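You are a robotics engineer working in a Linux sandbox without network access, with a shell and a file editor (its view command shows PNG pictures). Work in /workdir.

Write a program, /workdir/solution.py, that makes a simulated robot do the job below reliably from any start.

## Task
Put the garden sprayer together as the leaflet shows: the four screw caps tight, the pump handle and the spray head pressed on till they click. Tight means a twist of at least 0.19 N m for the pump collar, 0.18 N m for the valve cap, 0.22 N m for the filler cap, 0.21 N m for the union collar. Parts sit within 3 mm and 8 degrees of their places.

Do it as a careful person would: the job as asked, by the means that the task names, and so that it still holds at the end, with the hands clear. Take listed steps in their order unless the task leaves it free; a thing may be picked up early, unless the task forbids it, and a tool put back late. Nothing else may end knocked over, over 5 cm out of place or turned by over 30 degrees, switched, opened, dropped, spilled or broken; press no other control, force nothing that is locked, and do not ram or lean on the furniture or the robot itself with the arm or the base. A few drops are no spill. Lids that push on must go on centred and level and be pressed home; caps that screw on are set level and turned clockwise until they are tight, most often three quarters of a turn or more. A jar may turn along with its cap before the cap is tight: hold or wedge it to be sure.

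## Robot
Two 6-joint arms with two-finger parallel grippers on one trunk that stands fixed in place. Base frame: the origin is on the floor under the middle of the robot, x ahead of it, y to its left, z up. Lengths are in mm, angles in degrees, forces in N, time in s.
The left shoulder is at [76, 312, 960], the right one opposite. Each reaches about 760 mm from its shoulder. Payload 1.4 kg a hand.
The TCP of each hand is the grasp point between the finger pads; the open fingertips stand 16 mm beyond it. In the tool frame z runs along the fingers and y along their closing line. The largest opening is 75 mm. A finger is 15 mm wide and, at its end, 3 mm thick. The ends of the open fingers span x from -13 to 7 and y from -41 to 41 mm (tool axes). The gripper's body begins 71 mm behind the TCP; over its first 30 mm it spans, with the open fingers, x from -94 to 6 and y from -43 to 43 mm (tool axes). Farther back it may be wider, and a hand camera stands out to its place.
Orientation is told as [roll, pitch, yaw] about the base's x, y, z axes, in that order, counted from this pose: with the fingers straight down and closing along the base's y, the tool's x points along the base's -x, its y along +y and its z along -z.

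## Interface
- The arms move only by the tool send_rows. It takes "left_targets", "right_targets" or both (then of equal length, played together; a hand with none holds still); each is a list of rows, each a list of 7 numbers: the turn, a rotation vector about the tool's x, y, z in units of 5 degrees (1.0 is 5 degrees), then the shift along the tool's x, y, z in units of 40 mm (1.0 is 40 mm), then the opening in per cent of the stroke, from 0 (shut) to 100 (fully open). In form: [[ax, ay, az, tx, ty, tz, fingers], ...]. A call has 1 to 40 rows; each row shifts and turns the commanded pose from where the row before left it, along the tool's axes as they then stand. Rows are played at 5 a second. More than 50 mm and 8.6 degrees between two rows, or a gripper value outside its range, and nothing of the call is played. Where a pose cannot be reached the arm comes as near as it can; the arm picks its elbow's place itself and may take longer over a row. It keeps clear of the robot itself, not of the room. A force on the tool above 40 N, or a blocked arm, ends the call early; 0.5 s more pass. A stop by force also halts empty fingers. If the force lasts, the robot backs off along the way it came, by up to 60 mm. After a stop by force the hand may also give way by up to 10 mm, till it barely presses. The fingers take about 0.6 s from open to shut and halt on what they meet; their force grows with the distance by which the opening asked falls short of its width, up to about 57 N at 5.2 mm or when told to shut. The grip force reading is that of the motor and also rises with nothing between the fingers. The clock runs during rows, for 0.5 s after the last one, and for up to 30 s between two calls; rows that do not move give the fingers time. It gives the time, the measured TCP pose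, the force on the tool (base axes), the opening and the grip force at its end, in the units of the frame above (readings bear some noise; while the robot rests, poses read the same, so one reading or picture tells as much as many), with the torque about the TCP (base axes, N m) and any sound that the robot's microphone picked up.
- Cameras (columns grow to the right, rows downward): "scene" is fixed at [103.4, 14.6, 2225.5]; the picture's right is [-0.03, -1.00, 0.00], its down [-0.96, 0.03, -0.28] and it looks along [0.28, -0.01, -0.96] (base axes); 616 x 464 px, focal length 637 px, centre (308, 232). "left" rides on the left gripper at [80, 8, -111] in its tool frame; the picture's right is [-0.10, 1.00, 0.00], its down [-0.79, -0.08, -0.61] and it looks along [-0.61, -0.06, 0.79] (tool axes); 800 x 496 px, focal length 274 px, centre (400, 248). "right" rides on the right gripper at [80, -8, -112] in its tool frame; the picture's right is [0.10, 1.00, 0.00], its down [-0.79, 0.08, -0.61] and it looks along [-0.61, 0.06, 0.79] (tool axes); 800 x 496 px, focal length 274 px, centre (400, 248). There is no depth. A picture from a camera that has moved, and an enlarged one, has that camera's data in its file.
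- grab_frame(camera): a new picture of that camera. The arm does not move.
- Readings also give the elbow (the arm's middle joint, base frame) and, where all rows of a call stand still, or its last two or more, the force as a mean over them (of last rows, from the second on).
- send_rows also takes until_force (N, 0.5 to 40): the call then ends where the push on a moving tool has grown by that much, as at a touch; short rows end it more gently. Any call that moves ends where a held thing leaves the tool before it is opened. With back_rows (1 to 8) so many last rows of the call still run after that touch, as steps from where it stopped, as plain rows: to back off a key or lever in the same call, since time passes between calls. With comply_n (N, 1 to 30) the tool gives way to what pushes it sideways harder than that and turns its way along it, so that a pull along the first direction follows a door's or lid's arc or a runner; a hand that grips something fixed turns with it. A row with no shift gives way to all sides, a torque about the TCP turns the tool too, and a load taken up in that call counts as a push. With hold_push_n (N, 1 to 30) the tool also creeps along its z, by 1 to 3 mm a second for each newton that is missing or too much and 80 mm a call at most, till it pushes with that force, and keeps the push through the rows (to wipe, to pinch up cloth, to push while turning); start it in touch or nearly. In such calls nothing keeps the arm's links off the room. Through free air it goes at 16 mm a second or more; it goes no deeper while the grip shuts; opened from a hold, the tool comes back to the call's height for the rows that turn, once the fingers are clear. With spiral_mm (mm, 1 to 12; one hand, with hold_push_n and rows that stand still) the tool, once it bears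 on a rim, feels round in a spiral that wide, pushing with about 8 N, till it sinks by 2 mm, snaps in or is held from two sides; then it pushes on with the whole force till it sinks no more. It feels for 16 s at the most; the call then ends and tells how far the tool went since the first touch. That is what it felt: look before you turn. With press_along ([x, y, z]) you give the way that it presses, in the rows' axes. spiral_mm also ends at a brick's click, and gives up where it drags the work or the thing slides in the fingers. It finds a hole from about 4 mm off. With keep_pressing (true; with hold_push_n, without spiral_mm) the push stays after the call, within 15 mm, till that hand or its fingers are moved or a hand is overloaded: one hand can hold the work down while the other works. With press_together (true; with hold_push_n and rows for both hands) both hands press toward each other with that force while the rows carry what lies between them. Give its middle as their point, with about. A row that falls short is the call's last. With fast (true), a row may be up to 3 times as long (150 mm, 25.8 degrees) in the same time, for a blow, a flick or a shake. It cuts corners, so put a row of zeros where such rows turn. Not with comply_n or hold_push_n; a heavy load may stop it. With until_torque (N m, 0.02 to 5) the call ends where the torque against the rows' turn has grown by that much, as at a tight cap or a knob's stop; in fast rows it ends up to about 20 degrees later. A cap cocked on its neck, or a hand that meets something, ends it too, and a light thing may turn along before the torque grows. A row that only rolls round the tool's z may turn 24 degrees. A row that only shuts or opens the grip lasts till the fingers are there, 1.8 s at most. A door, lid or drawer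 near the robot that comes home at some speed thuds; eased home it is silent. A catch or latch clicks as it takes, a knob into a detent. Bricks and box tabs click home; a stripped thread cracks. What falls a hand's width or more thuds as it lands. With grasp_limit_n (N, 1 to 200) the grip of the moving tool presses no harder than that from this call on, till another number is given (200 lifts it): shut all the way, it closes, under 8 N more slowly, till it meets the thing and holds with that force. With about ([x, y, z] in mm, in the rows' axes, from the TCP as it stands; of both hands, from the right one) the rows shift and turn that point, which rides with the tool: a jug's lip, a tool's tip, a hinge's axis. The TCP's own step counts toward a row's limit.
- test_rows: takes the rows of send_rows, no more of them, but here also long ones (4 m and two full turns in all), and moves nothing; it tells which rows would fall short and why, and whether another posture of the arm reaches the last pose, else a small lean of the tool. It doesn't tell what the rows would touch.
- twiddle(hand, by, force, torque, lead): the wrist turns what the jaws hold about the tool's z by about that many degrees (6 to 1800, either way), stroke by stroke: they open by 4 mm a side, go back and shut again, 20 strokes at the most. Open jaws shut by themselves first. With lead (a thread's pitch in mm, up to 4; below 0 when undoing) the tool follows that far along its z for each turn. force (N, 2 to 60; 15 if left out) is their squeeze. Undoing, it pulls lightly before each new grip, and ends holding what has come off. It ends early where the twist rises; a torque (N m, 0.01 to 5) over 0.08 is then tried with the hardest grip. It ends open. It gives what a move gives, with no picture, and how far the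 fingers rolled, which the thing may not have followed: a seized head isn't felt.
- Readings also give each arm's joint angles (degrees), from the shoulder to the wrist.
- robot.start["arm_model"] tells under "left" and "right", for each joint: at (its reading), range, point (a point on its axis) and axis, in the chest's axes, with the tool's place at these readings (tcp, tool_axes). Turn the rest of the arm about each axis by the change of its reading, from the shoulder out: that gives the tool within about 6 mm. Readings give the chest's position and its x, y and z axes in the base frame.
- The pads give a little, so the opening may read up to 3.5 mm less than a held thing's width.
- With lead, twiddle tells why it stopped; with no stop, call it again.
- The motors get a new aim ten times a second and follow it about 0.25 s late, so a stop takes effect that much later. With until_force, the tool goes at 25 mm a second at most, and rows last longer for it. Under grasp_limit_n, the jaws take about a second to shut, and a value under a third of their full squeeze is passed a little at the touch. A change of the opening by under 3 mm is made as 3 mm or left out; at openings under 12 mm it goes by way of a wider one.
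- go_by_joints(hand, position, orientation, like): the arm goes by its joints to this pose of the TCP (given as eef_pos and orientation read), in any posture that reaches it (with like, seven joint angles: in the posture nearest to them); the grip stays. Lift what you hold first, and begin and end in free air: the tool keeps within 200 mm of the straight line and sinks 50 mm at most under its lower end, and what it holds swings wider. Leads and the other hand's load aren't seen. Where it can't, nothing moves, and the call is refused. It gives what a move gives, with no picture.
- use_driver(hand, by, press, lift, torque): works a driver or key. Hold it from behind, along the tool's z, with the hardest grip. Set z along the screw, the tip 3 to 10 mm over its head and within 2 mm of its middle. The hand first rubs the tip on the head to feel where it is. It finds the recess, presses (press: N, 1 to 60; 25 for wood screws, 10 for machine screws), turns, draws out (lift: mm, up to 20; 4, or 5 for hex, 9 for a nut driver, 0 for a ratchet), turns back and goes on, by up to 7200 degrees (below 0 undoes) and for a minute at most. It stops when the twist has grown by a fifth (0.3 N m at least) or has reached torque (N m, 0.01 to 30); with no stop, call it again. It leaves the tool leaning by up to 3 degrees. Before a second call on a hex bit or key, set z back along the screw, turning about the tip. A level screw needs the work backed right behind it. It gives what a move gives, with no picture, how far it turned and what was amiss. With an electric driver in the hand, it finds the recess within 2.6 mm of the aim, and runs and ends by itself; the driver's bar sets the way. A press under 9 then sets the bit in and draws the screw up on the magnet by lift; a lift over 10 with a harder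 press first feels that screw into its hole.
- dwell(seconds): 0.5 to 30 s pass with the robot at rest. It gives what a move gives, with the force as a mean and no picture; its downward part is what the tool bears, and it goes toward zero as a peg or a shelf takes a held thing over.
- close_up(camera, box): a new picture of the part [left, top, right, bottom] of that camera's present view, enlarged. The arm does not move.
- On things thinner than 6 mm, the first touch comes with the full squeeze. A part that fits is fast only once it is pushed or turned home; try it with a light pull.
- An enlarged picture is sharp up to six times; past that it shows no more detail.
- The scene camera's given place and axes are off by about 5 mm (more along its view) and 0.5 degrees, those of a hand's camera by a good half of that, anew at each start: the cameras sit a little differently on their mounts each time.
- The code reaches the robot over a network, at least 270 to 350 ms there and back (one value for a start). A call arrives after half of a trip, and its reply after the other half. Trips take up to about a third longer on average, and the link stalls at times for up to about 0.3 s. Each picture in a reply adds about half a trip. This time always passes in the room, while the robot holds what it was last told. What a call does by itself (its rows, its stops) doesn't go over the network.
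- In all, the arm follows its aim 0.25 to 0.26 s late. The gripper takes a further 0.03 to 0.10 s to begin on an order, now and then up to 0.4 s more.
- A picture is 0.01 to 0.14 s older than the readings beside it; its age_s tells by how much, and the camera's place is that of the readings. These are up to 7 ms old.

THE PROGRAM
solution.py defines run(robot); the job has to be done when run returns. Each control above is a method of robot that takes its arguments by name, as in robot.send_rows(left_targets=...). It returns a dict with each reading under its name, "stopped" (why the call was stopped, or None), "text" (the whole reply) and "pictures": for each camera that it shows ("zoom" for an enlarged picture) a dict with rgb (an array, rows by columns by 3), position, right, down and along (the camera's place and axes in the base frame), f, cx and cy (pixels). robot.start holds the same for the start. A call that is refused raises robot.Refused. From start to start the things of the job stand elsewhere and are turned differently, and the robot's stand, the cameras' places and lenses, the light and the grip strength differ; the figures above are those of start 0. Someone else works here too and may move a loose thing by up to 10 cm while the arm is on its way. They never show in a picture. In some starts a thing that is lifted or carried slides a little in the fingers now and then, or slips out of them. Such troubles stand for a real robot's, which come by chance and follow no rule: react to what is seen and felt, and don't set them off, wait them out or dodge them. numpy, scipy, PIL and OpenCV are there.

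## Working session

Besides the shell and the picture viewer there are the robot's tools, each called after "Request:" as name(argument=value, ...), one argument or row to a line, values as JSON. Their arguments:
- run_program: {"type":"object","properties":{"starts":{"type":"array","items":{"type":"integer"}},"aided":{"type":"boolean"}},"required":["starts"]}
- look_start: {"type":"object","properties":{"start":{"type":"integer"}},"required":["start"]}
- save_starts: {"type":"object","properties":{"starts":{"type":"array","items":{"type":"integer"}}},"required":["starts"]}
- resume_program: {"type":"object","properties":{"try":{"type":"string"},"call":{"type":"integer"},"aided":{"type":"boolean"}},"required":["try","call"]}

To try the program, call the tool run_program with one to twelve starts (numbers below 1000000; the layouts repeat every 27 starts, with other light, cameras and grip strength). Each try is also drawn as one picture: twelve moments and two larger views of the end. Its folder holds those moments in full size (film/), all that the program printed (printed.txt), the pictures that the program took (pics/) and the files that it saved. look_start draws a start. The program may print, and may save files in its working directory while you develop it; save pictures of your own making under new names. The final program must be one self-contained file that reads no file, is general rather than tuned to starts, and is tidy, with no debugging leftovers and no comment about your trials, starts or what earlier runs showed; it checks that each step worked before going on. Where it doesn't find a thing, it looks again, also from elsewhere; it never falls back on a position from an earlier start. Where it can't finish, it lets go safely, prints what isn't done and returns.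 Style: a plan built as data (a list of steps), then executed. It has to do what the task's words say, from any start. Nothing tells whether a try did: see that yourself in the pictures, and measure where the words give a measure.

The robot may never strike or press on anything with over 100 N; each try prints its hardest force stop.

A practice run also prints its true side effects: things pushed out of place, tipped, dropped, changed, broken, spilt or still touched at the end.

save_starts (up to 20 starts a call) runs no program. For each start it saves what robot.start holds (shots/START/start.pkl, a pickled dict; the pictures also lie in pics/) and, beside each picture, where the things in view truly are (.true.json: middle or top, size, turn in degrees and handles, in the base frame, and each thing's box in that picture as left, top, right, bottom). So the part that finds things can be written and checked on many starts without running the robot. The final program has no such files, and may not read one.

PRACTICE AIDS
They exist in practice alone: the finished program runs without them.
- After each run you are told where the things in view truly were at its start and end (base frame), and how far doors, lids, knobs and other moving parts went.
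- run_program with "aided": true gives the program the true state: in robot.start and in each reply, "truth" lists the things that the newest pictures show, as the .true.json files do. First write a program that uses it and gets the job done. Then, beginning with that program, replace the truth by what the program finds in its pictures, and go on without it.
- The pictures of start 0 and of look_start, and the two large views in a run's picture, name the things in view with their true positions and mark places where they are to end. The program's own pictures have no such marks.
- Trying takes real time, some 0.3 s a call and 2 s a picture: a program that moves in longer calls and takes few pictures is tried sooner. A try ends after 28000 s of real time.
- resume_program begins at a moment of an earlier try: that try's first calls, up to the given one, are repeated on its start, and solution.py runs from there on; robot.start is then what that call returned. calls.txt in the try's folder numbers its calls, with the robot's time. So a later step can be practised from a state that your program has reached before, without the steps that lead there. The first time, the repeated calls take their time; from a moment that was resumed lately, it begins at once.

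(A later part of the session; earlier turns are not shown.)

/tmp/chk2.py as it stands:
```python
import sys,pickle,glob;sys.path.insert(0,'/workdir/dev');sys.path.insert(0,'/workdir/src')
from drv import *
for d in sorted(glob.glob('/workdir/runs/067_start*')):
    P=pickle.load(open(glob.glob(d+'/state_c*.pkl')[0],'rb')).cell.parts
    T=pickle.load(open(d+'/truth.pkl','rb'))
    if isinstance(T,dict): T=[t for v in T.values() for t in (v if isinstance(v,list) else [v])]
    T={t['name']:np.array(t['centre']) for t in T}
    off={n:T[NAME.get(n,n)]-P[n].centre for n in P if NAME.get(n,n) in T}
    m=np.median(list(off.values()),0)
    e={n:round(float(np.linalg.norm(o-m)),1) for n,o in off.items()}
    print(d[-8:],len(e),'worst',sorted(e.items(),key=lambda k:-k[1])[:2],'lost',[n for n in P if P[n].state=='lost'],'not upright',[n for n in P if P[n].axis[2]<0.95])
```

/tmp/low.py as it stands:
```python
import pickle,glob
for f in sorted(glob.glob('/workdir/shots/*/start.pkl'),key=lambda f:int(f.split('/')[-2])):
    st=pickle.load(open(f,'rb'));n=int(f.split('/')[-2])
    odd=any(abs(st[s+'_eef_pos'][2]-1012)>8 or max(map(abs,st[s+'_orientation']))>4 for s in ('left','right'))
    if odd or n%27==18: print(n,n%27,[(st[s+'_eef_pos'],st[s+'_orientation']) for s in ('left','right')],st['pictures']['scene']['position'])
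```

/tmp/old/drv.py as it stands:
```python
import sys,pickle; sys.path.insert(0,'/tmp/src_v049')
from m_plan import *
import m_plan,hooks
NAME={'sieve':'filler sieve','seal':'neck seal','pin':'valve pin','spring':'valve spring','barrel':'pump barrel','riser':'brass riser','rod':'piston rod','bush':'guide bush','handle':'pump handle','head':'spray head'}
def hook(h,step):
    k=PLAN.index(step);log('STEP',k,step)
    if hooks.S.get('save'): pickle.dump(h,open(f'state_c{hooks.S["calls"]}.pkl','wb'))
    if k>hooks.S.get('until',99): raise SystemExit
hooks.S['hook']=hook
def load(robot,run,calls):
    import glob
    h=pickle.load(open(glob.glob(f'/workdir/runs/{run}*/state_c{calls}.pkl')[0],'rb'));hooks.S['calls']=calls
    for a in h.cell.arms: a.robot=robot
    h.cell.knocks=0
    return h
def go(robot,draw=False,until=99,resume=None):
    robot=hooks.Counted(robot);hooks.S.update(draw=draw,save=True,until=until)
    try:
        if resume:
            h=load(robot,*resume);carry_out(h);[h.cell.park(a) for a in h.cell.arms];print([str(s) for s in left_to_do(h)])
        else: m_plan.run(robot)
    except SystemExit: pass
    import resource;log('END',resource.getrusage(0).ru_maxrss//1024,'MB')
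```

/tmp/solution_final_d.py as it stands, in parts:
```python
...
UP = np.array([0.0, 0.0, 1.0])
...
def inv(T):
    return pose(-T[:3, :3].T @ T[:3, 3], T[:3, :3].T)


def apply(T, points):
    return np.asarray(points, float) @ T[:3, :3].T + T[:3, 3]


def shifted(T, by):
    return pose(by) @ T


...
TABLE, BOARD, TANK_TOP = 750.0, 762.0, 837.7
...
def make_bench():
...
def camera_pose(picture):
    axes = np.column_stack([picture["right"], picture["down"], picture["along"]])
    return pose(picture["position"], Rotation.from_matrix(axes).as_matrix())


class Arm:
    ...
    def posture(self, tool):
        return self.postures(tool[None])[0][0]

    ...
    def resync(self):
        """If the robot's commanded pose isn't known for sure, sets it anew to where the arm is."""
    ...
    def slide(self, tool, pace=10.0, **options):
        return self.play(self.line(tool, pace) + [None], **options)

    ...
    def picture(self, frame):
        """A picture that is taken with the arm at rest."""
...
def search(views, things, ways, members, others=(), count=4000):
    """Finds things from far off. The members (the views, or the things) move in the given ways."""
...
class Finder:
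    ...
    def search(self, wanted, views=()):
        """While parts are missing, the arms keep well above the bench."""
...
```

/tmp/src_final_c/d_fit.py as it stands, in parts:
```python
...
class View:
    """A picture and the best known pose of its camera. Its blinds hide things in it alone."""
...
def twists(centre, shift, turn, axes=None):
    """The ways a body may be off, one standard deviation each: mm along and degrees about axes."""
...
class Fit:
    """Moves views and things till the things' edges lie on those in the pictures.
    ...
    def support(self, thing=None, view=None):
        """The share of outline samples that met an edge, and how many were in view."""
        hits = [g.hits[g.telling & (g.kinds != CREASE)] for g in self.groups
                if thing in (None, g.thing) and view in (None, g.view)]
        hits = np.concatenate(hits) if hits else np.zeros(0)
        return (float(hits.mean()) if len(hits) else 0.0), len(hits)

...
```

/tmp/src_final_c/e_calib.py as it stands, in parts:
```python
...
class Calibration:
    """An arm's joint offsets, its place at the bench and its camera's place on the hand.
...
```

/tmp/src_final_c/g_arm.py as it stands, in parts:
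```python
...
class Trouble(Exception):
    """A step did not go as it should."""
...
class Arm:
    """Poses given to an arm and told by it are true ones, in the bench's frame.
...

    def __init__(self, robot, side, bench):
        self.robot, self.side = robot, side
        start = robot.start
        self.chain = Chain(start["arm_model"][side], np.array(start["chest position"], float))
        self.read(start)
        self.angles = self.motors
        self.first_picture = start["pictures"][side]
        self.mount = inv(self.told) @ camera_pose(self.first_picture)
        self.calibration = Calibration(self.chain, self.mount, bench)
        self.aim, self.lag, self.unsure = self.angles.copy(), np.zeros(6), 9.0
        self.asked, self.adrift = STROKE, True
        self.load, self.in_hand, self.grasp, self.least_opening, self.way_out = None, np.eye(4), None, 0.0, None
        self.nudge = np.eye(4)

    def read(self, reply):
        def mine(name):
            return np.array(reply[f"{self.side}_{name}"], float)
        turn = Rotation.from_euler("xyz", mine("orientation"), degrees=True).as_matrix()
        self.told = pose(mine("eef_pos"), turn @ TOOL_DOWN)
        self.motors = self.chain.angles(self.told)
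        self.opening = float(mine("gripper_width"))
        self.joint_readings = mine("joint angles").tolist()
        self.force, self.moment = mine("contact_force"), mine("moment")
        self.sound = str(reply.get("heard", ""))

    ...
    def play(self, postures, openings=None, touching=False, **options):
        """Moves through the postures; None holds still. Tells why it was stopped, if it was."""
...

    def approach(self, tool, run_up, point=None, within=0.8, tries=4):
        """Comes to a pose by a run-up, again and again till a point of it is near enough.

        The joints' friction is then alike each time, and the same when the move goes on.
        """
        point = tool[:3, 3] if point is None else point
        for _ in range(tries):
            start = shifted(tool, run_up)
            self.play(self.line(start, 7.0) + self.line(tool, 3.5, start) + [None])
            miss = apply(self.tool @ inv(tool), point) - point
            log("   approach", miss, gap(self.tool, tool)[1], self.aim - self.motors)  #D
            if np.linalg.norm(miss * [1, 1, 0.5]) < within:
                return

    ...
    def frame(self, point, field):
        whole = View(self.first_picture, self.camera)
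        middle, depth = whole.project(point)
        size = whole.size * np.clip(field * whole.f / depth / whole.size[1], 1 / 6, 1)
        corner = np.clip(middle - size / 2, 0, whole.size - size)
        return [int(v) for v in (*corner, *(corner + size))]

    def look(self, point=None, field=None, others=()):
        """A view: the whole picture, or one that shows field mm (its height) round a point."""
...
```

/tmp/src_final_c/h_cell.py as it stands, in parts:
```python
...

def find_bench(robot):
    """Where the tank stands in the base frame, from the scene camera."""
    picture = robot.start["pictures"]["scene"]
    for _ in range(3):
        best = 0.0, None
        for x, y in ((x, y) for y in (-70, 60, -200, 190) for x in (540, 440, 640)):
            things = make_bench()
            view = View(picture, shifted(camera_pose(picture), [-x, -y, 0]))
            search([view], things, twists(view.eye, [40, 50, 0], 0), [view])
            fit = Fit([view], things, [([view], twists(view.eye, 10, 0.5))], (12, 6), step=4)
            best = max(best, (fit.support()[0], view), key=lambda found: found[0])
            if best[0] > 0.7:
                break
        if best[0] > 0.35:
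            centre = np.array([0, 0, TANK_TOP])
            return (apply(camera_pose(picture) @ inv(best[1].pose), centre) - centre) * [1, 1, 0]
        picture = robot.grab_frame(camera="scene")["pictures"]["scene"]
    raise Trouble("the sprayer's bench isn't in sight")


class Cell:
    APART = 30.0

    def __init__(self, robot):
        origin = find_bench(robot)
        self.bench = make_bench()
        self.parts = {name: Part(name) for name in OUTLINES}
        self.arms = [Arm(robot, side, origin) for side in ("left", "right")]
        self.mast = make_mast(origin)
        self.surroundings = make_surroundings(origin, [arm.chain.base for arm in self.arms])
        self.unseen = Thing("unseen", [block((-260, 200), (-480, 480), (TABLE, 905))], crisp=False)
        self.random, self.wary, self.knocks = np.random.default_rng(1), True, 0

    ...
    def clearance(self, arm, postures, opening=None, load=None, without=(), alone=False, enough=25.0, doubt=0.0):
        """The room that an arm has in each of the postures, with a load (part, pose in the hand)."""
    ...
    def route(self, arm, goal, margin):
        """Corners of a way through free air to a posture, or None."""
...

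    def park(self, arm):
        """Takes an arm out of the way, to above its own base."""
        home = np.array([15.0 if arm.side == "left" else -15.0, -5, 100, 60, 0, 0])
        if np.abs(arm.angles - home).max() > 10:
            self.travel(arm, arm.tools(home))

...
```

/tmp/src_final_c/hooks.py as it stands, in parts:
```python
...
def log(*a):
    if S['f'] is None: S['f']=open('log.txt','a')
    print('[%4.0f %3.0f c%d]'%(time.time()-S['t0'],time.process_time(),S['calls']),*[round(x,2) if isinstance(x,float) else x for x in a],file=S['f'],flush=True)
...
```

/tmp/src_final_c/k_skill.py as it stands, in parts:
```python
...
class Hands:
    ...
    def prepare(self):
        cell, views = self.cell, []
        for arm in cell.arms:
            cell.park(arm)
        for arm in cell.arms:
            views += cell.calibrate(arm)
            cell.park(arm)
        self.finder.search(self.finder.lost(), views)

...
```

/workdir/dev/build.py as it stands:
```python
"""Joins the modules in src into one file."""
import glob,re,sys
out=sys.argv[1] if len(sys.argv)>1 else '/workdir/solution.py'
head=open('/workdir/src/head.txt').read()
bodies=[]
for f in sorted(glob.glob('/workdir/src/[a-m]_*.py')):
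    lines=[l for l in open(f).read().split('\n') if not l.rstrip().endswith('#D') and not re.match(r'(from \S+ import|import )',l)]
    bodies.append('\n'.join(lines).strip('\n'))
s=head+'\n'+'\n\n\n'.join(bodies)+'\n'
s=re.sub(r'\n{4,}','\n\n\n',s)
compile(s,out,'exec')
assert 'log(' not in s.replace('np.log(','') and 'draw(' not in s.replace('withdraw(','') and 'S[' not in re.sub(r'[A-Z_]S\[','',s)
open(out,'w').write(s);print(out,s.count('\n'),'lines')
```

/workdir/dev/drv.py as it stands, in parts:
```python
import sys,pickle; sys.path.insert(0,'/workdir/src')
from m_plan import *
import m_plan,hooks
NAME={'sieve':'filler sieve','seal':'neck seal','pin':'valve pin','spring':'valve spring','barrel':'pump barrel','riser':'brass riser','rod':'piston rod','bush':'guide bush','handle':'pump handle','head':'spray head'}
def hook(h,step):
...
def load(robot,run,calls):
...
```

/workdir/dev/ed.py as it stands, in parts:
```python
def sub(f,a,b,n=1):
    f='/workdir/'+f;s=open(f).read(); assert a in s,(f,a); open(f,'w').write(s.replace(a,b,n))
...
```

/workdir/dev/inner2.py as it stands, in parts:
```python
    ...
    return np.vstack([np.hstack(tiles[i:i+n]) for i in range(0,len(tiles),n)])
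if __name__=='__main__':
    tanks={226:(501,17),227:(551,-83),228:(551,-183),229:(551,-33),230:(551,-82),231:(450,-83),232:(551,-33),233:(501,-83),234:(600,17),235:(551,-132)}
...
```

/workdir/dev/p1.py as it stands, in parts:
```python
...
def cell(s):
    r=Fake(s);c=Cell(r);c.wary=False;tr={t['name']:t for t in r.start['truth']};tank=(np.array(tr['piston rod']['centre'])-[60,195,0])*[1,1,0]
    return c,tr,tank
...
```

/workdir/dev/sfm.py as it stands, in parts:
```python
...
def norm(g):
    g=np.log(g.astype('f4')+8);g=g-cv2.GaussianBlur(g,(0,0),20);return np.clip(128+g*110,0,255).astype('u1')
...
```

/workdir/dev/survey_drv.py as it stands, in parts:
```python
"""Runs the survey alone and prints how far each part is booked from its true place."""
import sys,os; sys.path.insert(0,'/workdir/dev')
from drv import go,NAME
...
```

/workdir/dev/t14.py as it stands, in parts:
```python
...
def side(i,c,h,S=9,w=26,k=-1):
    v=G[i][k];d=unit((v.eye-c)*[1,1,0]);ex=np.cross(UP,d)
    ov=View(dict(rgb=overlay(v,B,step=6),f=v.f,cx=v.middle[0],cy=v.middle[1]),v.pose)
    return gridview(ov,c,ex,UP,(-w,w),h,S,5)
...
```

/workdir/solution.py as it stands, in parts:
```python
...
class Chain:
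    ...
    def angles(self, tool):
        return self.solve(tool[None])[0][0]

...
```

Request:
save_starts(
  starts=[1020,1021,1022,1023,1024,1025,1026,1027,1028,1029,1030,1031,1032,1033,1034,1035,1036,1037,1038,1039],
)

```text
shots/1020: start.pkl, pics/000_scene.true.json, pics/000_right.true.json, pics/000_left.true.json
shots/1021: start.pkl, pics/000_scene.true.json, pics/000_right.true.json, pics/000_left.true.json
shots/1022: start.pkl, pics/000_scene.true.json, pics/000_right.true.json, pics/000_left.true.json
shots/1023: start.pkl, pics/000_scene.true.json, pics/000_right.true.json, pics/000_left.true.json
shots/1024: start.pkl, pics/000_scene.true.json, pics/000_right.true.json, pics/000_left.true.json
shots/1025: start.pkl, pics/000_scene.true.json, pics/000_right.true.json, pics/000_left.true.json
shots/1026: start.pkl, pics/000_scene.true.json, pics/000_right.true.json, pics/000_left.true.json
shots/1027: start.pkl, pics/000_scene.true.json, pics/000_right.true.json, pics/000_left.true.json
shots/1028: start.pkl, pics/000_scene.true.json, pics/000_right.true.json, pics/000_left.true.json
shots/1029: start.pkl, pics/000_scene.true.json, pics/000_right.true.json, pics/000_left.true.json
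shots/1030: start.pkl, pics/000_scene.true.json, pics/000_right.true.json, pics/000_left.true.json
shots/1031: start.pkl, pics/000_scene.true.json, pics/000_right.true.json, pics/000_left.true.json
shots/1032: start.pkl, pics/000_scene.true.json, pics/000_right.true.json, pics/000_left.true.json
shots/1033: start.pkl, pics/000_scene.true.json, pics/000_right.true.json, pics/000_left.true.json
shots/1034: start.pkl, pics/000_scene.true.json, pics/000_right.true.json, pics/000_left.true.json
shots/1035: start.pkl, pics/000_scene.true.json, pics/000_right.true.json, pics/000_left.true.json
shots/1036: start.pkl, pics/000_scene.true.json, pics/000_right.true.json, pics/000_left.true.json
shots/1037: start.pkl, pics/000_scene.true.json, pics/000_right.true.json, pics/000_left.true.json
shots/1038: start.pkl, pics/000_scene.true.json, pics/000_right.true.json, pics/000_left.true.json
shots/1039: start.pkl, pics/000_scene.true.json, pics/000_right.true.json, pics/000_left.true.json
```

Request:
save_starts(
  starts=[1040,1041,1042,1043,1044,1045,1046,1047,1048,1049,1050,1051,1052,1053,1054,1055,1056,1057,1058,1059],
)

```text
shots/1040: start.pkl, pics/000_scene.true.json, pics/000_right.true.json, pics/000_left.true.json
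shots/1041: start.pkl, pics/000_scene.true.json, pics/000_right.true.json, pics/000_left.true.json
shots/1042: start.pkl, pics/000_scene.true.json, pics/000_right.true.json, pics/000_left.true.json
shots/1043: start.pkl, pics/000_scene.true.json, pics/000_right.true.json, pics/000_left.true.json
shots/1044: start.pkl, pics/000_scene.true.json, pics/000_right.true.json, pics/000_left.true.json
shots/1045: start.pkl, pics/000_scene.true.json, pics/000_right.true.json, pics/000_left.true.json
shots/1046: start.pkl, pics/000_scene.true.json, pics/000_right.true.json, pics/000_left.true.json
shots/1047: start.pkl, pics/000_scene.true.json, pics/000_right.true.json, pics/000_left.true.json
shots/1048: start.pkl, pics/000_scene.true.json, pics/000_right.true.json, pics/000_left.true.json
shots/1049: start.pkl, pics/000_scene.true.json, pics/000_right.true.json, pics/000_left.true.json
shots/1050: start.pkl, pics/000_scene.true.json, pics/000_right.true.json, pics/000_left.true.json
shots/1051: start.pkl, pics/000_scene.true.json, pics/000_right.true.json, pics/000_left.true.json
shots/1052: start.pkl, pics/000_scene.true.json, pics/000_right.true.json, pics/000_left.true.json
shots/1053: start.pkl, pics/000_scene.true.json, pics/000_right.true.json, pics/000_left.true.json
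shots/1054: start.pkl, pics/000_scene.true.json, pics/000_right.true.json, pics/000_left.true.json
shots/1055: start.pkl, pics/000_scene.true.json, pics/000_right.true.json, pics/000_left.true.json
shots/1056: start.pkl, pics/000_scene.true.json, pics/000_right.true.json, pics/000_left.true.json
shots/1057: start.pkl, pics/000_scene.true.json, pics/000_right.true.json, pics/000_left.true.json
shots/1058: start.pkl, pics/000_scene.true.json, pics/000_right.true.json, pics/000_left.true.json
shots/1059: start.pkl, pics/000_scene.true.json, pics/000_right.true.json, pics/000_left.true.json
```

Request:
save_starts(
  starts=[1060,1061,1062,1063,1064,1065,1066,1067,1068,1069,1070,1071,1072,1073,1074,1075,1076,1077,1078,1079],
)

```text
shots/1060: start.pkl, pics/000_scene.true.json, pics/000_right.true.json, pics/000_left.true.json
shots/1061: start.pkl, pics/000_scene.true.json, pics/000_right.true.json, pics/000_left.true.json
shots/1062: start.pkl, pics/000_scene.true.json, pics/000_right.true.json, pics/000_left.true.json
shots/1063: start.pkl, pics/000_scene.true.json, pics/000_right.true.json, pics/000_left.true.json
shots/1064: start.pkl, pics/000_scene.true.json, pics/000_right.true.json, pics/000_left.true.json
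shots/1065: start.pkl, pics/000_scene.true.json, pics/000_right.true.json, pics/000_left.true.json
shots/1066: start.pkl, pics/000_scene.true.json, pics/000_right.true.json, pics/000_left.true.json
shots/1067: start.pkl, pics/000_scene.true.json, pics/000_right.true.json, pics/000_left.true.json
shots/1068: start.pkl, pics/000_scene.true.json, pics/000_right.true.json, pics/000_left.true.json
shots/1069: start.pkl, pics/000_scene.true.json, pics/000_right.true.json, pics/000_left.true.json
shots/1070: start.pkl, pics/000_scene.true.json, pics/000_right.true.json, pics/000_left.true.json
shots/1071: start.pkl, pics/000_scene.true.json, pics/000_right.true.json, pics/000_left.true.json
shots/1072: start.pkl, pics/000_scene.true.json, pics/000_right.true.json, pics/000_left.true.json
shots/1073: start.pkl, pics/000_scene.true.json, pics/000_right.true.json, pics/000_left.true.json
shots/1074: start.pkl, pics/000_scene.true.json, pics/000_right.true.json, pics/000_left.true.json
shots/1075: start.pkl, pics/000_scene.true.json, pics/000_right.true.json, pics/000_left.true.json
shots/1076: start.pkl, pics/000_scene.true.json, pics/000_right.true.json, pics/000_left.true.json
shots/1077: start.pkl, pics/000_scene.true.json, pics/000_right.true.json, pics/000_left.true.json
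shots/1078: start.pkl, pics/000_scene.true.json, pics/000_right.true.json, pics/000_left.true.json
shots/1079: start.pkl, pics/000_scene.true.json, pics/000_right.true.json, pics/000_left.true.json
```

Request:
save_starts(
  starts=[1080,1081,1082,1083,1084,1085,1086,1087,1088,1089,1090,1091,1092,1093,1094,1095,1096,1097,1098,1099],
)

```text
shots/1080: start.pkl, pics/000_scene.true.json, pics/000_right.true.json, pics/000_left.true.json
shots/1081: start.pkl, pics/000_scene.true.json, pics/000_right.true.json, pics/000_left.true.json
shots/1082: start.pkl, pics/000_scene.true.json, pics/000_right.true.json, pics/000_left.true.json
shots/1083: start.pkl, pics/000_scene.true.json, pics/000_right.true.json, pics/000_left.true.json
shots/1084: start.pkl, pics/000_scene.true.json, pics/000_right.true.json, pics/000_left.true.json
shots/1085: start.pkl, pics/000_scene.true.json, pics/000_right.true.json, pics/000_left.true.json
shots/1086: start.pkl, pics/000_scene.true.json, pics/000_right.true.json, pics/000_left.true.json
shots/1087: start.pkl, pics/000_scene.true.json, pics/000_right.true.json, pics/000_left.true.json
shots/1088: start.pkl, pics/000_scene.true.json, pics/000_right.true.json, pics/000_left.true.json
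shots/1089: start.pkl, pics/000_scene.true.json, pics/000_right.true.json, pics/000_left.true.json
shots/1090: start.pkl, pics/000_scene.true.json, pics/000_right.true.json, pics/000_left.true.json
shots/1091: start.pkl, pics/000_scene.true.json, pics/000_right.true.json, pics/000_left.true.json
shots/1092: start.pkl, pics/000_scene.true.json, pics/000_right.true.json, pics/000_left.true.json
shots/1093: start.pkl, pics/000_scene.true.json, pics/000_right.true.json, pics/000_left.true.json
shots/1094: start.pkl, pics/000_scene.true.json, pics/000_right.true.json, pics/000_left.true.json
shots/1095: start.pkl, pics/000_scene.true.json, pics/000_right.true.json, pics/000_left.true.json
shots/1096: start.pkl, pics/000_scene.true.json, pics/000_right.true.json, pics/000_left.true.json
shots/1097: start.pkl, pics/000_scene.true.json, pics/000_right.true.json, pics/000_left.true.json
shots/1098: start.pkl, pics/000_scene.true.json, pics/000_right.true.json, pics/000_left.true.json
shots/1099: start.pkl, pics/000_scene.true.json, pics/000_right.true.json, pics/000_left.true.json
```

```bash
cd /workdir; cp -r src /tmp/src_final_d; sed -i 's/if odd or n%27==18/if odd/' /tmp/low.py; python /tmp/low.py; cd dev; PYTHONPATH=. python - <<'E'
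from ed import *
sub('src/h_cell.py','''    def park(self, arm):
''','''    def way_up(self, arm):
        """The pose straight above a cramped hand at which it has most room, or None."""
        tools = [shifted(arm.tool, UP * height) for height in range(0, 250, 20)]
        postures, slack = arm.postures(tools)
        rooms = np.minimum(self.clearance(arm, postures), 20)
        open_way = np.logical_and.accumulate((rooms > min(rooms[0] - 3, 5)) & (slack > 2))
        best = np.argmax(np.where(open_way, rooms, -np.inf))
        return tools[best] if best else None

    def rise(self, arm):
        """Lifts a hand that starts out low or near to something."""
        tool = self.way_up(arm)
        if tool is not None:
            arm.resync()
            arm.slide(tool)

    def park(self, arm):
''')
sub('src/k_skill.py','''        for arm in cell.arms:
            cell.park(arm)
        for arm in cell.arms:
            views +=''','''        for arm in cell.arms:
            cell.rise(arm)
        for arm in cell.arms:
            cell.park(arm)
        for arm in cell.arms:
            views +=''')
E
cd ..; grep -n "def calibrate" -A32 src/h_cell.py; cat > /tmp/starts.py <<'E'
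import os;os.environ['OMP_NUM_THREADS']=os.environ['OPENBLAS_NUM_THREADS']='1'
import sys,pickle,glob,time,json;sys.path.insert(0,'/workdir/dev');sys.path.insert(0,'/workdir/src')
from drv import *
from multiprocessing import Pool
def one(f):
    st=pickle.load(open(f,'rb'));n=f.split('/')[-2]
    class R:
        start=st
        def grab_frame(s,camera): return st
    try: c=Cell(R())
    except Trouble as t: return f'{n} {t}'
    out=[]
    T=json.load(open(f.replace('start.pkl','pics/000_scene.true.json')));T=T if isinstance(T,list) else next(v for v in T.values() if isinstance(v,list))
    rod=[t for t in T if t['name']=='piston rod']
    if rod:
        e=np.array(rod[0]['centre'][:2])-[60,195]+c.mast.solids[0].place[:2,3]
        if np.linalg.norm(e)>22: out.append(f'bench off {e.round()}')
    for a in c.arms:
        r=c.clearance(a,a.angles)[0];t=c.way_up(a)
        if t is not None:
            out.append(f'{a.side} room {r:.0f} rises {(t-a.tool)[2,3]:.0f}');a.angles=a.posture(t);out.append(f'to {c.clearance(a,a.angles)[0]:.0f}')
    for a in c.arms:
        home=np.array([15.0 if a.side=="left" else -15.0,-5,100,60,0,0])
        if np.abs(a.angles-home).max()>10:
            if c.route(a,home,15.0) is None: out.append(a.side+' NO WAY')
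            a.angles=home
    return f'{n} {out}' if out else None
if __name__=='__main__':
    fs=sorted(glob.glob('/workdir/shots/*/start.pkl'))
    with Pool(os.cpu_count()) as p: print(len(fs),*filter(None,p.map(one,fs,1)),sep='\n')
E
nproc; time timeout 400 python /tmp/starts.py
```

```text
153 18 [([234.6, 277.1, 809.3], [16.6, 1.8, -27.1]), ([275.3, -438.2, 1011.9], [-0.4, 0.3, -0.6])] [ 263.   208.2 1833.8]
261 18 [([233.7, 278.7, 808.4], [19.3, 3.5, -25.7]), ([276.3, -439.0, 1011.8], [-0.5, 0.1, -0.6])] [ -68.1  743.  1845.1]
1001 2 [([272.5, 439.5, 1010.8], [0.2, 0.6, 0.4]), ([243.1, -477.5, 1031.9], [-0.5, 0.1, -0.5])] [ 259.7 -222.6 1870.7]
1005 6 [([301.5, 255.8, 1012.8], [-0.5, -0.3, -0.5]), ([400.4, -298.9, 884.3], [0.4, -0.5, 0.6])] [ 159.4 -105.2 1783.6]
323:    def calibrate(self, arm):
324-        """Finds the camera on the hand by the fingers, and the arm at the bench by a few views."""
325-        middle, seen, views = np.array([20.0, 0, 830]), [], []
326-        for _ in range(9):
327-            def cost(sight, distance, postures):
328-                novelty = sum(np.exp(-np.sum((postures - old)[:, 3:] ** 2, 1) / 2500) for old in seen)
329-                return (novelty + np.abs(sight[:, 2] + 0.75) + np.abs(distance - 330) / 300
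330-                        + np.maximum(0.4 - sight[:, 0], 0))
331-            room = 25 if seen else 45
332-            self.travel(arm, self.viewpoint(arm, middle, cost, room), room - 5, STROKE)
333-            if not arm.calibration.mount_sights:
334-                self.find_fingers(arm)
335-            view = arm.look(middle, 420, self.other(arm).blinds())
336-            ways = arm.calibration.doubt(arm.angles)
337-            search([view], self.bench, ways, [view])
338-            Fit([view], self.bench, [([view], ways / 2)], (8, 4))
339-            fit = Fit([view], self.bench, [([view], ways)], (2, 1.2))
340-            log("calibrate", arm.side, fit.support(), np.round(gap(view.pose, arm.camera), 2))  #D
341-            draw(fit)  #D
342-            if fit.support()[0] > 0.5:
343-                arm.calibration.learn(arm.angles, view.pose, fit.knowledge(view))
344-                seen.append(arm.angles)
345-                views.append(view)
346-            if len(seen) >= 3 and arm.calibration.mount_sights:
347-                log(arm.calibration.values)  #D
348-                return views
349-        raise Trouble(f"the {arm.side} hand's camera doesn't find the bench")
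350-
351-    def scan(self, arm, target, field, earlier):
352-        """A view of a place on the bench, from elsewhere than the earlier views."""
353-        def cost(sight, distance, postures):
354-            sameness = sum(np.exp(12 * (sight @ unit(target - view.eye) - 1)) for view in earlier)
355-            return sameness / 1.5 + np.abs(sight[:, 2] + 0.82) + np.abs(distance - 290) / 300
2
147
1005 ['right room -37 rises 60', 'to 23']
1056 ['bench off [-5. 22.]']
1070 the sprayer's bench isn't in sight
1083 ['bench off [-25. -10.]']
153 ['left room -1 rises 120', 'to 25']
22 ['bench off [ 18. -13.]']
261 ['left room -3 rises 120', 'to 25']
real	5m49.243s
user	11m24.309s
sys	0m1.435s
```

View /workdir/shots/1070/pics/000_scene.png

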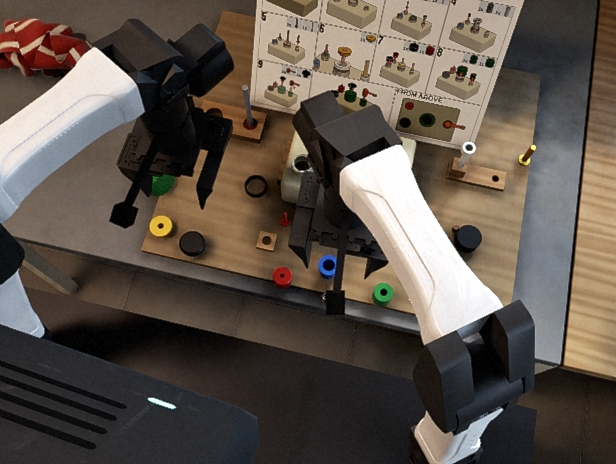

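```bash
cd /workdir; cat > /tmp/s1070.py <<'E'
import sys,pickle,time,json;sys.path.insert(0,'/workdir/dev');sys.path.insert(0,'/workdir/src')
from drv import *
st=pickle.load(open('/workdir/shots/1070/start.pkl','rb'));picture=st['pictures']['scene']
T=json.load(open('/workdir/shots/1070/pics/000_scene.true.json'));T=T if isinstance(T,list) else next(v for v in T.values() if isinstance(v,list))
print([(t['name'],t['centre']) for t in T if t['name'] in('piston rod','sprayer tank','dip tube')],picture['position'],st['left_eef_pos'],st['right_eef_pos'])
for x, y in ((x, y) for y in (-70, 60, -200, 190) for x in (540, 440, 640)):
    things = make_bench()
    view = View(picture, shifted(camera_pose(picture), [-x, -y, 0]))
    search([view], things, twists(view.eye, [40, 50, 0], 0), [view])
    fit = Fit([view], things, [([view], twists(view.eye, 10, 0.5))], (12, 6), step=4)
    centre = np.array([0, 0, TANK_TOP])
    print(x,y,np.round(fit.support(),2),(apply(camera_pose(picture) @ inv(view.pose), centre) - centre).round())
E
time python /tmp/s1070.py; grep -n "^class View" -A32 src/d_fit.py
```

```text
[('piston rod', [560.0, 112.0, 832.0]), ('dip tube', [560.0, -273.0, 811.0]), ('sprayer tank', [500.0, -83.0, 809.0])] [  16.  -113.1 1815.1] [307.2, 130.2, 1013.3] [259.5, -93.1, 1012.9]
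540 -70 [  0.29 841.  ] [ 508. -159.    6.]
440 -70 [   0.16 1000.  ] [401. -69.   3.]
640 -70 [  0.26 610.  ] [628.  36. -14.]
540 60 [  0.26 611.  ] [628.  36. -15.]
440 60 [   0.17 1000.  ] [401. -70.   2.]
640 60 [  0.27 611.  ] [628.  36. -14.]
540 -200 [  0.29 841.  ] [ 508. -159.    6.]
440 -200 [  0.29 841.  ] [ 508. -159.    6.]
640 -200 [  0.24 499.  ] [ 717. -133.   -5.]
540 190 [  0.2 685. ] [510. 170.   4.]
440 190 [  0.15 952.  ] [343. 179.  20.]
640 190 [  0.16 598.  ] [568. 194.   1.]
10:class View:
11-    """A picture and the best known pose of its camera. Its blinds hide things in it alone."""
12-    camera = None  #D
13-
14-    def __init__(self, picture, place, blinds=(), camera=None):
15-        self.rgb, self.f = picture["rgb"], picture["f"]
16-        self.middle = np.array([picture["cx"], picture["cy"]])
17-        self.size = np.array(self.rgb.shape[1::-1])
18-        self.pose, self.blinds, self.camera, self.heed = place, list(blinds), camera, 1.0
19-        self.forget()
20-
21-    @property
22-    def eye(self):
23-        return self.pose[:3, 3]
24-
25-    def project(self, points):
26-        p = apply(inv(self.pose), points)
27-        return self.middle + self.f * p[..., :2] / np.maximum(p[..., 2:], 1e-3), p[..., 2]
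28-
29-    def rays(self, pixels):
30-        flat = (np.asarray(pixels, float) - self.middle) / self.f
31-        return np.concatenate([flat, np.ones(flat.shape[:-1] + (1,))], -1) @ self.pose[:3, :3].T
32-
33-    def shows(self, pixels, border=3):
34-        return np.all((pixels > border) & (pixels < self.size - border), axis=-1)
35-
36-    def smooth(self, sigma):
37-        sigma = float(0.8 * 1.5 ** np.round(np.log(max(sigma, 0.8) / 0.8) / np.log(1.5)))
38-        if sigma not in self.blurred:
39-            self.blurred = {sigma: cv2.GaussianBlur(self.rgb.astype(np.float32), (0, 0), sigma)}
40-        return self.blurred[sigma]
41-
42-    def grain(self, blur):
real	0m5.537s
user	0m5.760s
sys	0m0.139s
```

```bash
cd /workdir/dev; PYTHONPATH=. python - <<'E'
from ed import *
s=open('/workdir/src/h_cell.py').read()
a=s.index('def find_bench(robot):');b=s.index('class Cell:')
s=s[:a]+'''def sight_bench(picture):
    """How well a picture of the scene shows the bench, and where the tank then stands in the base frame."""
    found, centre = [], UP * TANK_TOP
    for x, y in ((x, y) for y in (-70, 60, -200, 190) for x in (540, 440, 640)):
        things = make_bench()
        view = View(picture, shifted(camera_pose(picture), [-x, -y, 0]))
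        search([view], things, twists(view.eye, [40, 50, 0], 0), [view])
        fit = Fit([view], things, [([view], twists(view.eye, 10, 0.5))], (12, 6), step=4)
        found.append((fit.support()[0], apply(camera_pose(picture) @ inv(view.pose), centre) * [1, 1, 0]))
        if found[-1][0] > 0.7:
            break
    return max(found, key=lambda each: each[0])


def find_bench(robot, arms):
    """Where the tank stands. If the bench shows poorly, the arms swing aside for another look."""
    support, origin = sight_bench(robot.start["pictures"]["scene"])
    if support > 0.5:
        return origin
    for arm in arms:
        arm.swing_aside()
    for _ in range(2):
        support, origin = sight_bench(robot.grab_frame(camera="scene")["pictures"]["scene"])
        log("bench", support, origin)  #D
        if support > 0.35:
            return origin
    raise Trouble("the sprayer's bench isn't in sight")


'''+s[b:]
open('/workdir/src/h_cell.py','w').write(s)
sub('src/h_cell.py','''        origin = find_bench(robot)
''','''        self.arms = [Arm(robot, side) for side in ("left", "right")]
        origin = find_bench(robot, self.arms)
        for arm in self.arms:
            arm.set_origin(origin)
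''')
sub('src/h_cell.py','''        self.arms = [Arm(robot, side, origin) for side in ("left", "right")]
''','')
sub('src/g_arm.py','def __init__(self, robot, side, bench):','def __init__(self, robot, side):')
sub('src/g_arm.py','''        self.calibration = Calibration(self.chain, self.mount, bench)
''','''        self.set_origin(np.zeros(3))
''')
sub('src/g_arm.py','''    def read(self, reply):
''','''    def set_origin(self, origin):
        """Counts poses from this point of the base frame, which is the bench's place once that is known."""
        self.calibration = Calibration(self.chain, self.mount, origin)

    def read(self, reply):
''')
sub('src/g_arm.py','''    def approach(self, tool, run_up''','''    def swing_aside(self):
        """Lifts the hand to the shoulder's height at least, and turns the whole arm out to its own side."""
        self.resync()
        self.slide(shifted(self.tool, UP * max(self.chain.base[2] - self.tool[2, 3], 0)))
        aside = np.append(35.0 * np.sign(self.chain.base[1]), self.angles[1:])
        self.play(list(np.linspace(self.angles, aside, 20)) + [None])

    def approach(self, tool, run_up''')
E
cd ..; grep -n "class Calibration" -A22 src/e_calib.py | grep -n "bench"; printf "import sys; sys.path.insert(0,'/workdir/dev')\nfrom survey_drv import run\n" > solution.py
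```

```text
2:22-    """An arm's joint offsets, its place at the bench and its camera's place on the hand.
4:24-    They are learnt from the pictures in which the bench has been found.
10:30-    def __init__(self, chain, mount, bench):
11:31-        self.chain, self.given_mount, self.bench = chain, mount, pose(bench)
20:40-        """The pose of the arm's base frame in the bench's."""
21:41-        return inv(self.bench) @ pose((self.values if values is None else values)[6:9])
```

Request:
run_program(
  starts=[1070,261,1005],
  aided=true,
)

```text
start 1070: the program ran to its end; ended at 174 s after 61 calls; force stops 0; side effects: none; picture: runs/076_start1070/film.png
truly, at the start (base frame, mm): neck seal middle [446.0, 72.0, 768.0], turned -153.0 degrees; pump barrel middle [587.0, 290.0, 770.0], turned 2.0 degrees; piston rod middle [560.0, 112.0, 832.0], turned -90.0 degrees; guide bush middle [331.0, 211.0, 770.0], turned -141.0 degrees; valve pin middle [393.0, 5.0, 786.0], turned 111.0 degrees; valve spring middle [278.0, -95.0, 760.0], turned -40.0 degrees; filler sieve middle [322.0, -88.0, 783.0], turned 67.0 degrees; dip tube middle [560.0, -273.0, 811.0], turned -90.0 degrees; brass riser middle [608.0, -388.0, 793.0], turned 176.0 degrees; pump collar middle [417.0, 250.0, 780.0], turned 33.0 degrees; pump handle middle [311.0, 147.0, 777.0], turned 82.0 degrees; valve cap middle [291.0, -16.0, 775.0], turned -17.0 degrees; filler cap middle [434.0, -311.0, 774.0], turned 101.0 degrees; union collar middle [301.0, -186.0, 778.0], turned -77.0 degrees; spray head middle [326.0, -336.0, 773.0], turned -46.0 degrees; sprayer tank middle [500.0, -83.0, 809.0], turned -90.0 degrees
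truly, at the end (base frame, mm): neck seal middle [446.0, 72.0, 768.0], turned -153.0 degrees; pump barrel middle [587.0, 290.0, 770.0], turned 2.0 degrees; piston rod middle [560.0, 112.0, 832.0], turned -90.0 degrees; guide bush middle [331.0, 211.0, 770.0], turned -141.0 degrees; valve pin middle [393.0, 5.0, 786.0], turned 111.0 degrees; valve spring middle [278.0, -95.0, 760.0], turned -40.0 degrees; filler sieve middle [322.0, -88.0, 783.0], turned 67.0 degrees; dip tube middle [560.0, -273.0, 811.0], turned -90.0 degrees; brass riser middle [608.0, -388.0, 793.0], turned 176.0 degrees; pump collar middle [417.0, 250.0, 780.0], turned 33.0 degrees; pump handle middle [311.0, 147.0, 777.0], turned 82.0 degrees; valve cap middle [291.0, -16.0, 775.0], turned -17.0 degrees; filler cap middle [434.0, -311.0, 774.0], turned 101.0 degrees; union collar middle [301.0, -186.0, 778.0], turned -77.0 degrees; spray head middle [326.0, -336.0, 773.0], turned -46.0 degrees; sprayer tank middle [500.0, -83.0, 809.0], turned -90.0 degrees

start 261: the program ran to its end; ended at 204 s after 83 calls; force stops 0; side effects: none; picture: runs/076_start261/film.png
truly, at the start (base frame, mm): neck seal middle [392.0, 92.0, 768.0], turned -82.0 degrees; pump barrel middle [660.0, 282.0, 808.0], turned -90.0 degrees; piston rod middle [660.0, 212.0, 832.0], turned -90.0 degrees; guide bush middle [544.0, 163.0, 770.0], turned 146.0 degrees; valve pin middle [594.0, 153.0, 786.0], turned 107.0 degrees; valve spring middle [654.0, 344.0, 761.0], turned -65.0 degrees; filler sieve middle [395.0, -233.0, 783.0], turned 92.0 degrees; dip tube middle [660.0, -173.0, 811.0], turned -90.0 degrees; brass riser middle [494.0, -215.0, 793.0], turned -101.0 degrees; pump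 collar middle [527.0, 350.0, 780.0], turned 39.0 degrees; pump handle middle [393.0, 204.0, 777.0], turned 178.0 degrees; valve cap middle [439.0, 276.0, 775.0], turned -147.0 degrees; filler cap middle [415.0, -78.0, 774.0], turned -164.0 degrees; union collar middle [604.0, -160.0, 778.0], turned 54.0 degrees; spray head middle [559.0, -303.0, 768.0], turned -50.0 degrees; green tube middle [481.0, -584.0, 754.0]
truly, at the end (base frame, mm): neck seal middle [392.0, 92.0, 768.0], turned -82.0 degrees; pump barrel middle [660.0, 282.0, 808.0], turned -90.0 degrees; piston rod middle [660.0, 212.0, 832.0], turned -90.0 degrees; guide bush middle [544.0, 163.0, 770.0], turned 146.0 degrees; valve pin middle [594.0, 153.0, 786.0], turned 107.0 degrees; valve spring middle [654.0, 344.0, 761.0], turned -65.0 degrees; filler sieve middle [395.0, -233.0, 783.0], turned 92.0 degrees; dip tube middle [660.0, -173.0, 811.0], turned -90.0 degrees; brass riser middle [494.0, -215.0, 793.0], turned -101.0 degrees; pump collar middle [527.0, 350.0, 780.0], turned 39.0 degrees; pump handle middle [393.0, 204.0, 777.0], turned 178.0 degrees; valve cap middle [439.0, 276.0, 775.0], turned -147.0 degrees; filler cap middle [415.0, -78.0, 774.0], turned -164.0 degrees; union collar middle [604.0, -160.0, 778.0], turned 54.0 degrees; spray head middle [559.0, -303.0, 768.0], turned -50.0 degrees; sprayer tank middle [600.0, 17.0, 809.0], turned -90.0 degrees

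start 1005: the program ran to its end; ended at 191 s after 81 calls; force stops 0; side effects: none; picture: runs/076_start1005/film.png
truly, at the start (base frame, mm): neck seal middle [374.0, 269.0, 768.0], turned -154.0 degrees; pump barrel middle [384.0, 197.0, 808.0], turned -100.0 degrees; piston rod middle [560.0, 212.0, 832.0], turned -90.0 degrees; guide bush middle [485.0, 197.0, 770.0], turned -90.0 degrees; valve pin middle [308.0, 272.0, 786.0], turned -36.0 degrees; valve spring middle [298.0, 181.0, 772.0], turned -73.0 degrees; filler sieve middle [377.0, -180.0, 783.0], turned -167.0 degrees; dip tube middle [560.0, -173.0, 811.0], turned -90.0 degrees; brass riser middle [586.0, -264.0, 793.0], turned 104.0 degrees; pump collar middle [478.0, 318.0, 783.0], turned 167.0 degrees; pump handle middle [654.0, 303.0, 777.0], turned -175.0 degrees; valve cap middle [295.0, 92.0, 775.0], turned 23.0 degrees; filler cap middle [295.0, -1.0, 774.0], turned -78.0 degrees; union collar middle [345.0, -242.0, 778.0], turned 170.0 degrees; spray head middle [466.0, -287.0, 773.0], turned 14.0 degrees; green plug middle [487.0, -554.0, 756.0], turned -90.0 degrees
truly, at the end (base frame, mm): neck seal middle [374.0, 269.0, 768.0], turned -154.0 degrees; pump barrel middle [384.0, 197.0, 808.0], turned -100.0 degrees; piston rod middle [560.0, 212.0, 832.0], turned -90.0 degrees; guide bush middle [485.0, 197.0, 770.0], turned -90.0 degrees; valve pin middle [308.0, 272.0, 786.0], turned -36.0 degrees; valve spring middle [298.0, 181.0, 772.0], turned -73.0 degrees; filler sieve middle [377.0, -180.0, 783.0], turned -167.0 degrees; dip tube middle [560.0, -173.0, 811.0], turned -90.0 degrees; brass riser middle [586.0, -264.0, 793.0], turned 104.0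 degrees; pump collar middle [478.0, 318.0, 783.0], turned 167.0 degrees; pump handle middle [654.0, 303.0, 777.0], turned -175.0 degrees; valve cap middle [295.0, 92.0, 775.0], turned 23.0 degrees; filler cap middle [295.0, -1.0, 774.0], turned -78.0 degrees; union collar middle [345.0, -242.0, 778.0], turned 170.0 degrees; spray head middle [466.0, -287.0, 773.0], turned 14.0 degrees; sprayer tank middle [500.0, 17.0, 809.0], turned -90.0 degrees
```

```bash
cd /workdir; python dev/build.py; cp solution.py /tmp/solution_final_e.py; awk 'length>120' solution.py | wc -l; md5sum solution.py; sed -i 's/067_start/069_start/' /tmp/chk2.py; python /tmp/chk2.py; for s in 1070 261 1005; do echo $s; head -8 runs/069_start$s/calls.txt | tr '\n' ';'; echo; grep -m6 "bench\|travel\|calibrate" runs/069_start$s/log.txt | cut -c1-110; done; diff solution.py /tmp/solution_final_d.py | grep '^<'
```

```text
/workdir/solution.py 3171 lines
0
50d947309213e157c30a5a80c40f7ad5  solution.py
1070

261

1005

<     def __init__(self, robot, side):
<         self.set_origin(np.zeros(3))
<     def set_origin(self, origin):
<         """Counts poses from this point of the base frame, which is the bench's place once that is known."""
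<         self.calibration = Calibration(self.chain, self.mount, origin)
< 
<     def swing_aside(self):
<         """Lifts the hand to the shoulder's height at least, and turns the whole arm out to its own side."""
<         self.resync()
<         self.slide(shifted(self.tool, UP * max(self.chain.base[2] - self.tool[2, 3], 0)))
<         aside = np.append(35.0 * np.sign(self.chain.base[1]), self.angles[1:])
<         self.play(list(np.linspace(self.angles, aside, 20)) + [None])
< 
< def sight_bench(picture):
<     """How well a picture of the scene shows the bench, and where the tank then stands in the base frame."""
<     found, centre = [], UP * TANK_TOP
<     for x, y in ((x, y) for y in (-70, 60, -200, 190) for x in (540, 440, 640)):
<         things = make_bench()
<         view = View(picture, shifted(camera_pose(picture), [-x, -y, 0]))
<         search([view], things, twists(view.eye, [40, 50, 0], 0), [view])
<         fit = Fit([view], things, [([view], twists(view.eye, 10, 0.5))], (12, 6), step=4)
<         found.append((fit.support()[0], apply(camera_pose(picture) @ inv(view.pose), centre) * [1, 1, 0]))
<         if found[-1][0] > 0.7:
<             break
<     return max(found, key=lambda each: each[0])
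< 
< 
< def find_bench(robot, arms):
<     """Where the tank stands. If the bench shows poorly, the arms swing aside for another look."""
<     support, origin = sight_bench(robot.start["pictures"]["scene"])
<     if support > 0.5:
<         return origin
<     for arm in arms:
<         arm.swing_aside()
<     for _ in range(2):
<         support, origin = sight_bench(robot.grab_frame(camera="scene")["pictures"]["scene"])
<         if support > 0.35:
<             return origin
<         self.arms = [Arm(robot, side) for side in ("left", "right")]
<         origin = find_bench(robot, self.arms)
<         for arm in self.arms:
<             arm.set_origin(origin)
<     def way_up(self, arm):
<         """The pose straight above a cramped hand at which it has most room, or None."""
<         tools = [shifted(arm.tool, UP * height) for height in range(0, 250, 20)]
<         postures, slack = arm.postures(tools)
<         rooms = np.minimum(self.clearance(arm, postures), 20)
<         open_way = np.logical_and.accumulate((rooms > min(rooms[0] - 3, 5)) & (slack > 2))
<         best = np.argmax(np.where(open_way, rooms, -np.inf))
<         return tools[best] if best else None
< 
<     def rise(self, arm):
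<         """Lifts a hand that starts out low or near to something."""
<         tool = self.way_up(arm)
<         if tool is not None:
<             arm.resync()
<             arm.slide(tool)
< 
<         for arm in cell.arms:
<             cell.rise(arm)
head: cannot open 'runs/069_start1070/calls.txt' for reading: No such file or directory
grep: runs/069_start1070/log.txt: No such file or directory
head: cannot open 'runs/069_start261/calls.txt' for reading: No such file or directory
grep: runs/069_start261/log.txt: No such file or directory
head: cannot open 'runs/069_start1005/calls.txt' for reading: No such file or directory
grep: runs/069_start1005/log.txt: No such file or directory
```

```bash
cd /workdir; sed -i 's/069_start/076_start/' /tmp/chk2.py; python /tmp/chk2.py; for s in 1070 261 1005; do echo $s; head -8 runs/076_start$s/calls.txt | tr '\n' ';'; echo; grep -m5 "bench\|travel\|calibrate" runs/076_start$s/log.txt | cut -c1-110; done; md5sum solution.py; python -c "import solution"
```

```text
tart1005 15 worst [('head', 1.2), ('seal', 1.1)] lost [] not upright ['head']
tart1070 15 worst [('rod', 1.6), ('pump collar', 1.6)] lost [] not upright ['barrel', 'pump collar', 'head']
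start261 15 worst [('sieve', 2.4), ('head', 1.8)] lost [] not upright ['spring', 'pump collar', 'head']
1070
1 6.4 s go_by_joints;2 7.6 s send_rows;3 12.7 s send_rows;4 13.7 s go_by_joints;5 15.0 s send_rows;6 20.0 s send_rows;7 20.4 s grab_frame;8 24.9 s send_rows;
[  12   6 c7] bench 0.73 [509.13 -69.2    0.  ]
[  13   7 c8] travel left 1 9 [2.2  0.28] False
[  14   7 c9] travel right 1 10 [2.42 0.29] False
[  16   7 c10] travel left 1 17 [2.49 0.41] False
[  18   7 c12] calibrate left (0.7810760667903525, 539) [23.81  2.47]
261
1 6.9 s go_by_joints;2 10.6 s send_rows;3 14.2 s send_rows;4 15.3 s go_by_joints;5 17.7 s send_rows;6 23.4 s send_rows;7 23.8 s close_up;8 24.4 s close_up;
[  12   6 c3] travel left 1 9 [1.9  1.03] False
[  13   6 c5] travel right 1 7 [1.63 0.2 ] False
[  15   6 c6] travel left 1 16 [2.51 0.45] False
[  17   7 c8] calibrate left (0.8031674208144797, 442) [21.93  3.98]
[  19   7 c9] travel left 1 12 [1.73 0.32] False
1005
1 6.8 s go_by_joints;2 9.2 s send_rows;3 10.2 s go_by_joints;4 12.9 s send_rows;5 15.5 s send_rows;6 19.3 s send_rows;7 19.7 s close_up;8 20.2 s close_up;
[  12   6 c4] travel left 1 8 [1.87 0.57] False
[  13   6 c5] travel right 1 6 [1.21 0.44] False
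[  14   6 c6] travel left 1 14 [2.81 0.77] False
[  15   7 c8] calibrate left (0.8115015974440895, 626) [11.72  3.65]
[  17   7 c9] travel left 1 10 [1.63 0.35] False
50d947309213e157c30a5a80c40f7ad5  solution.py
```

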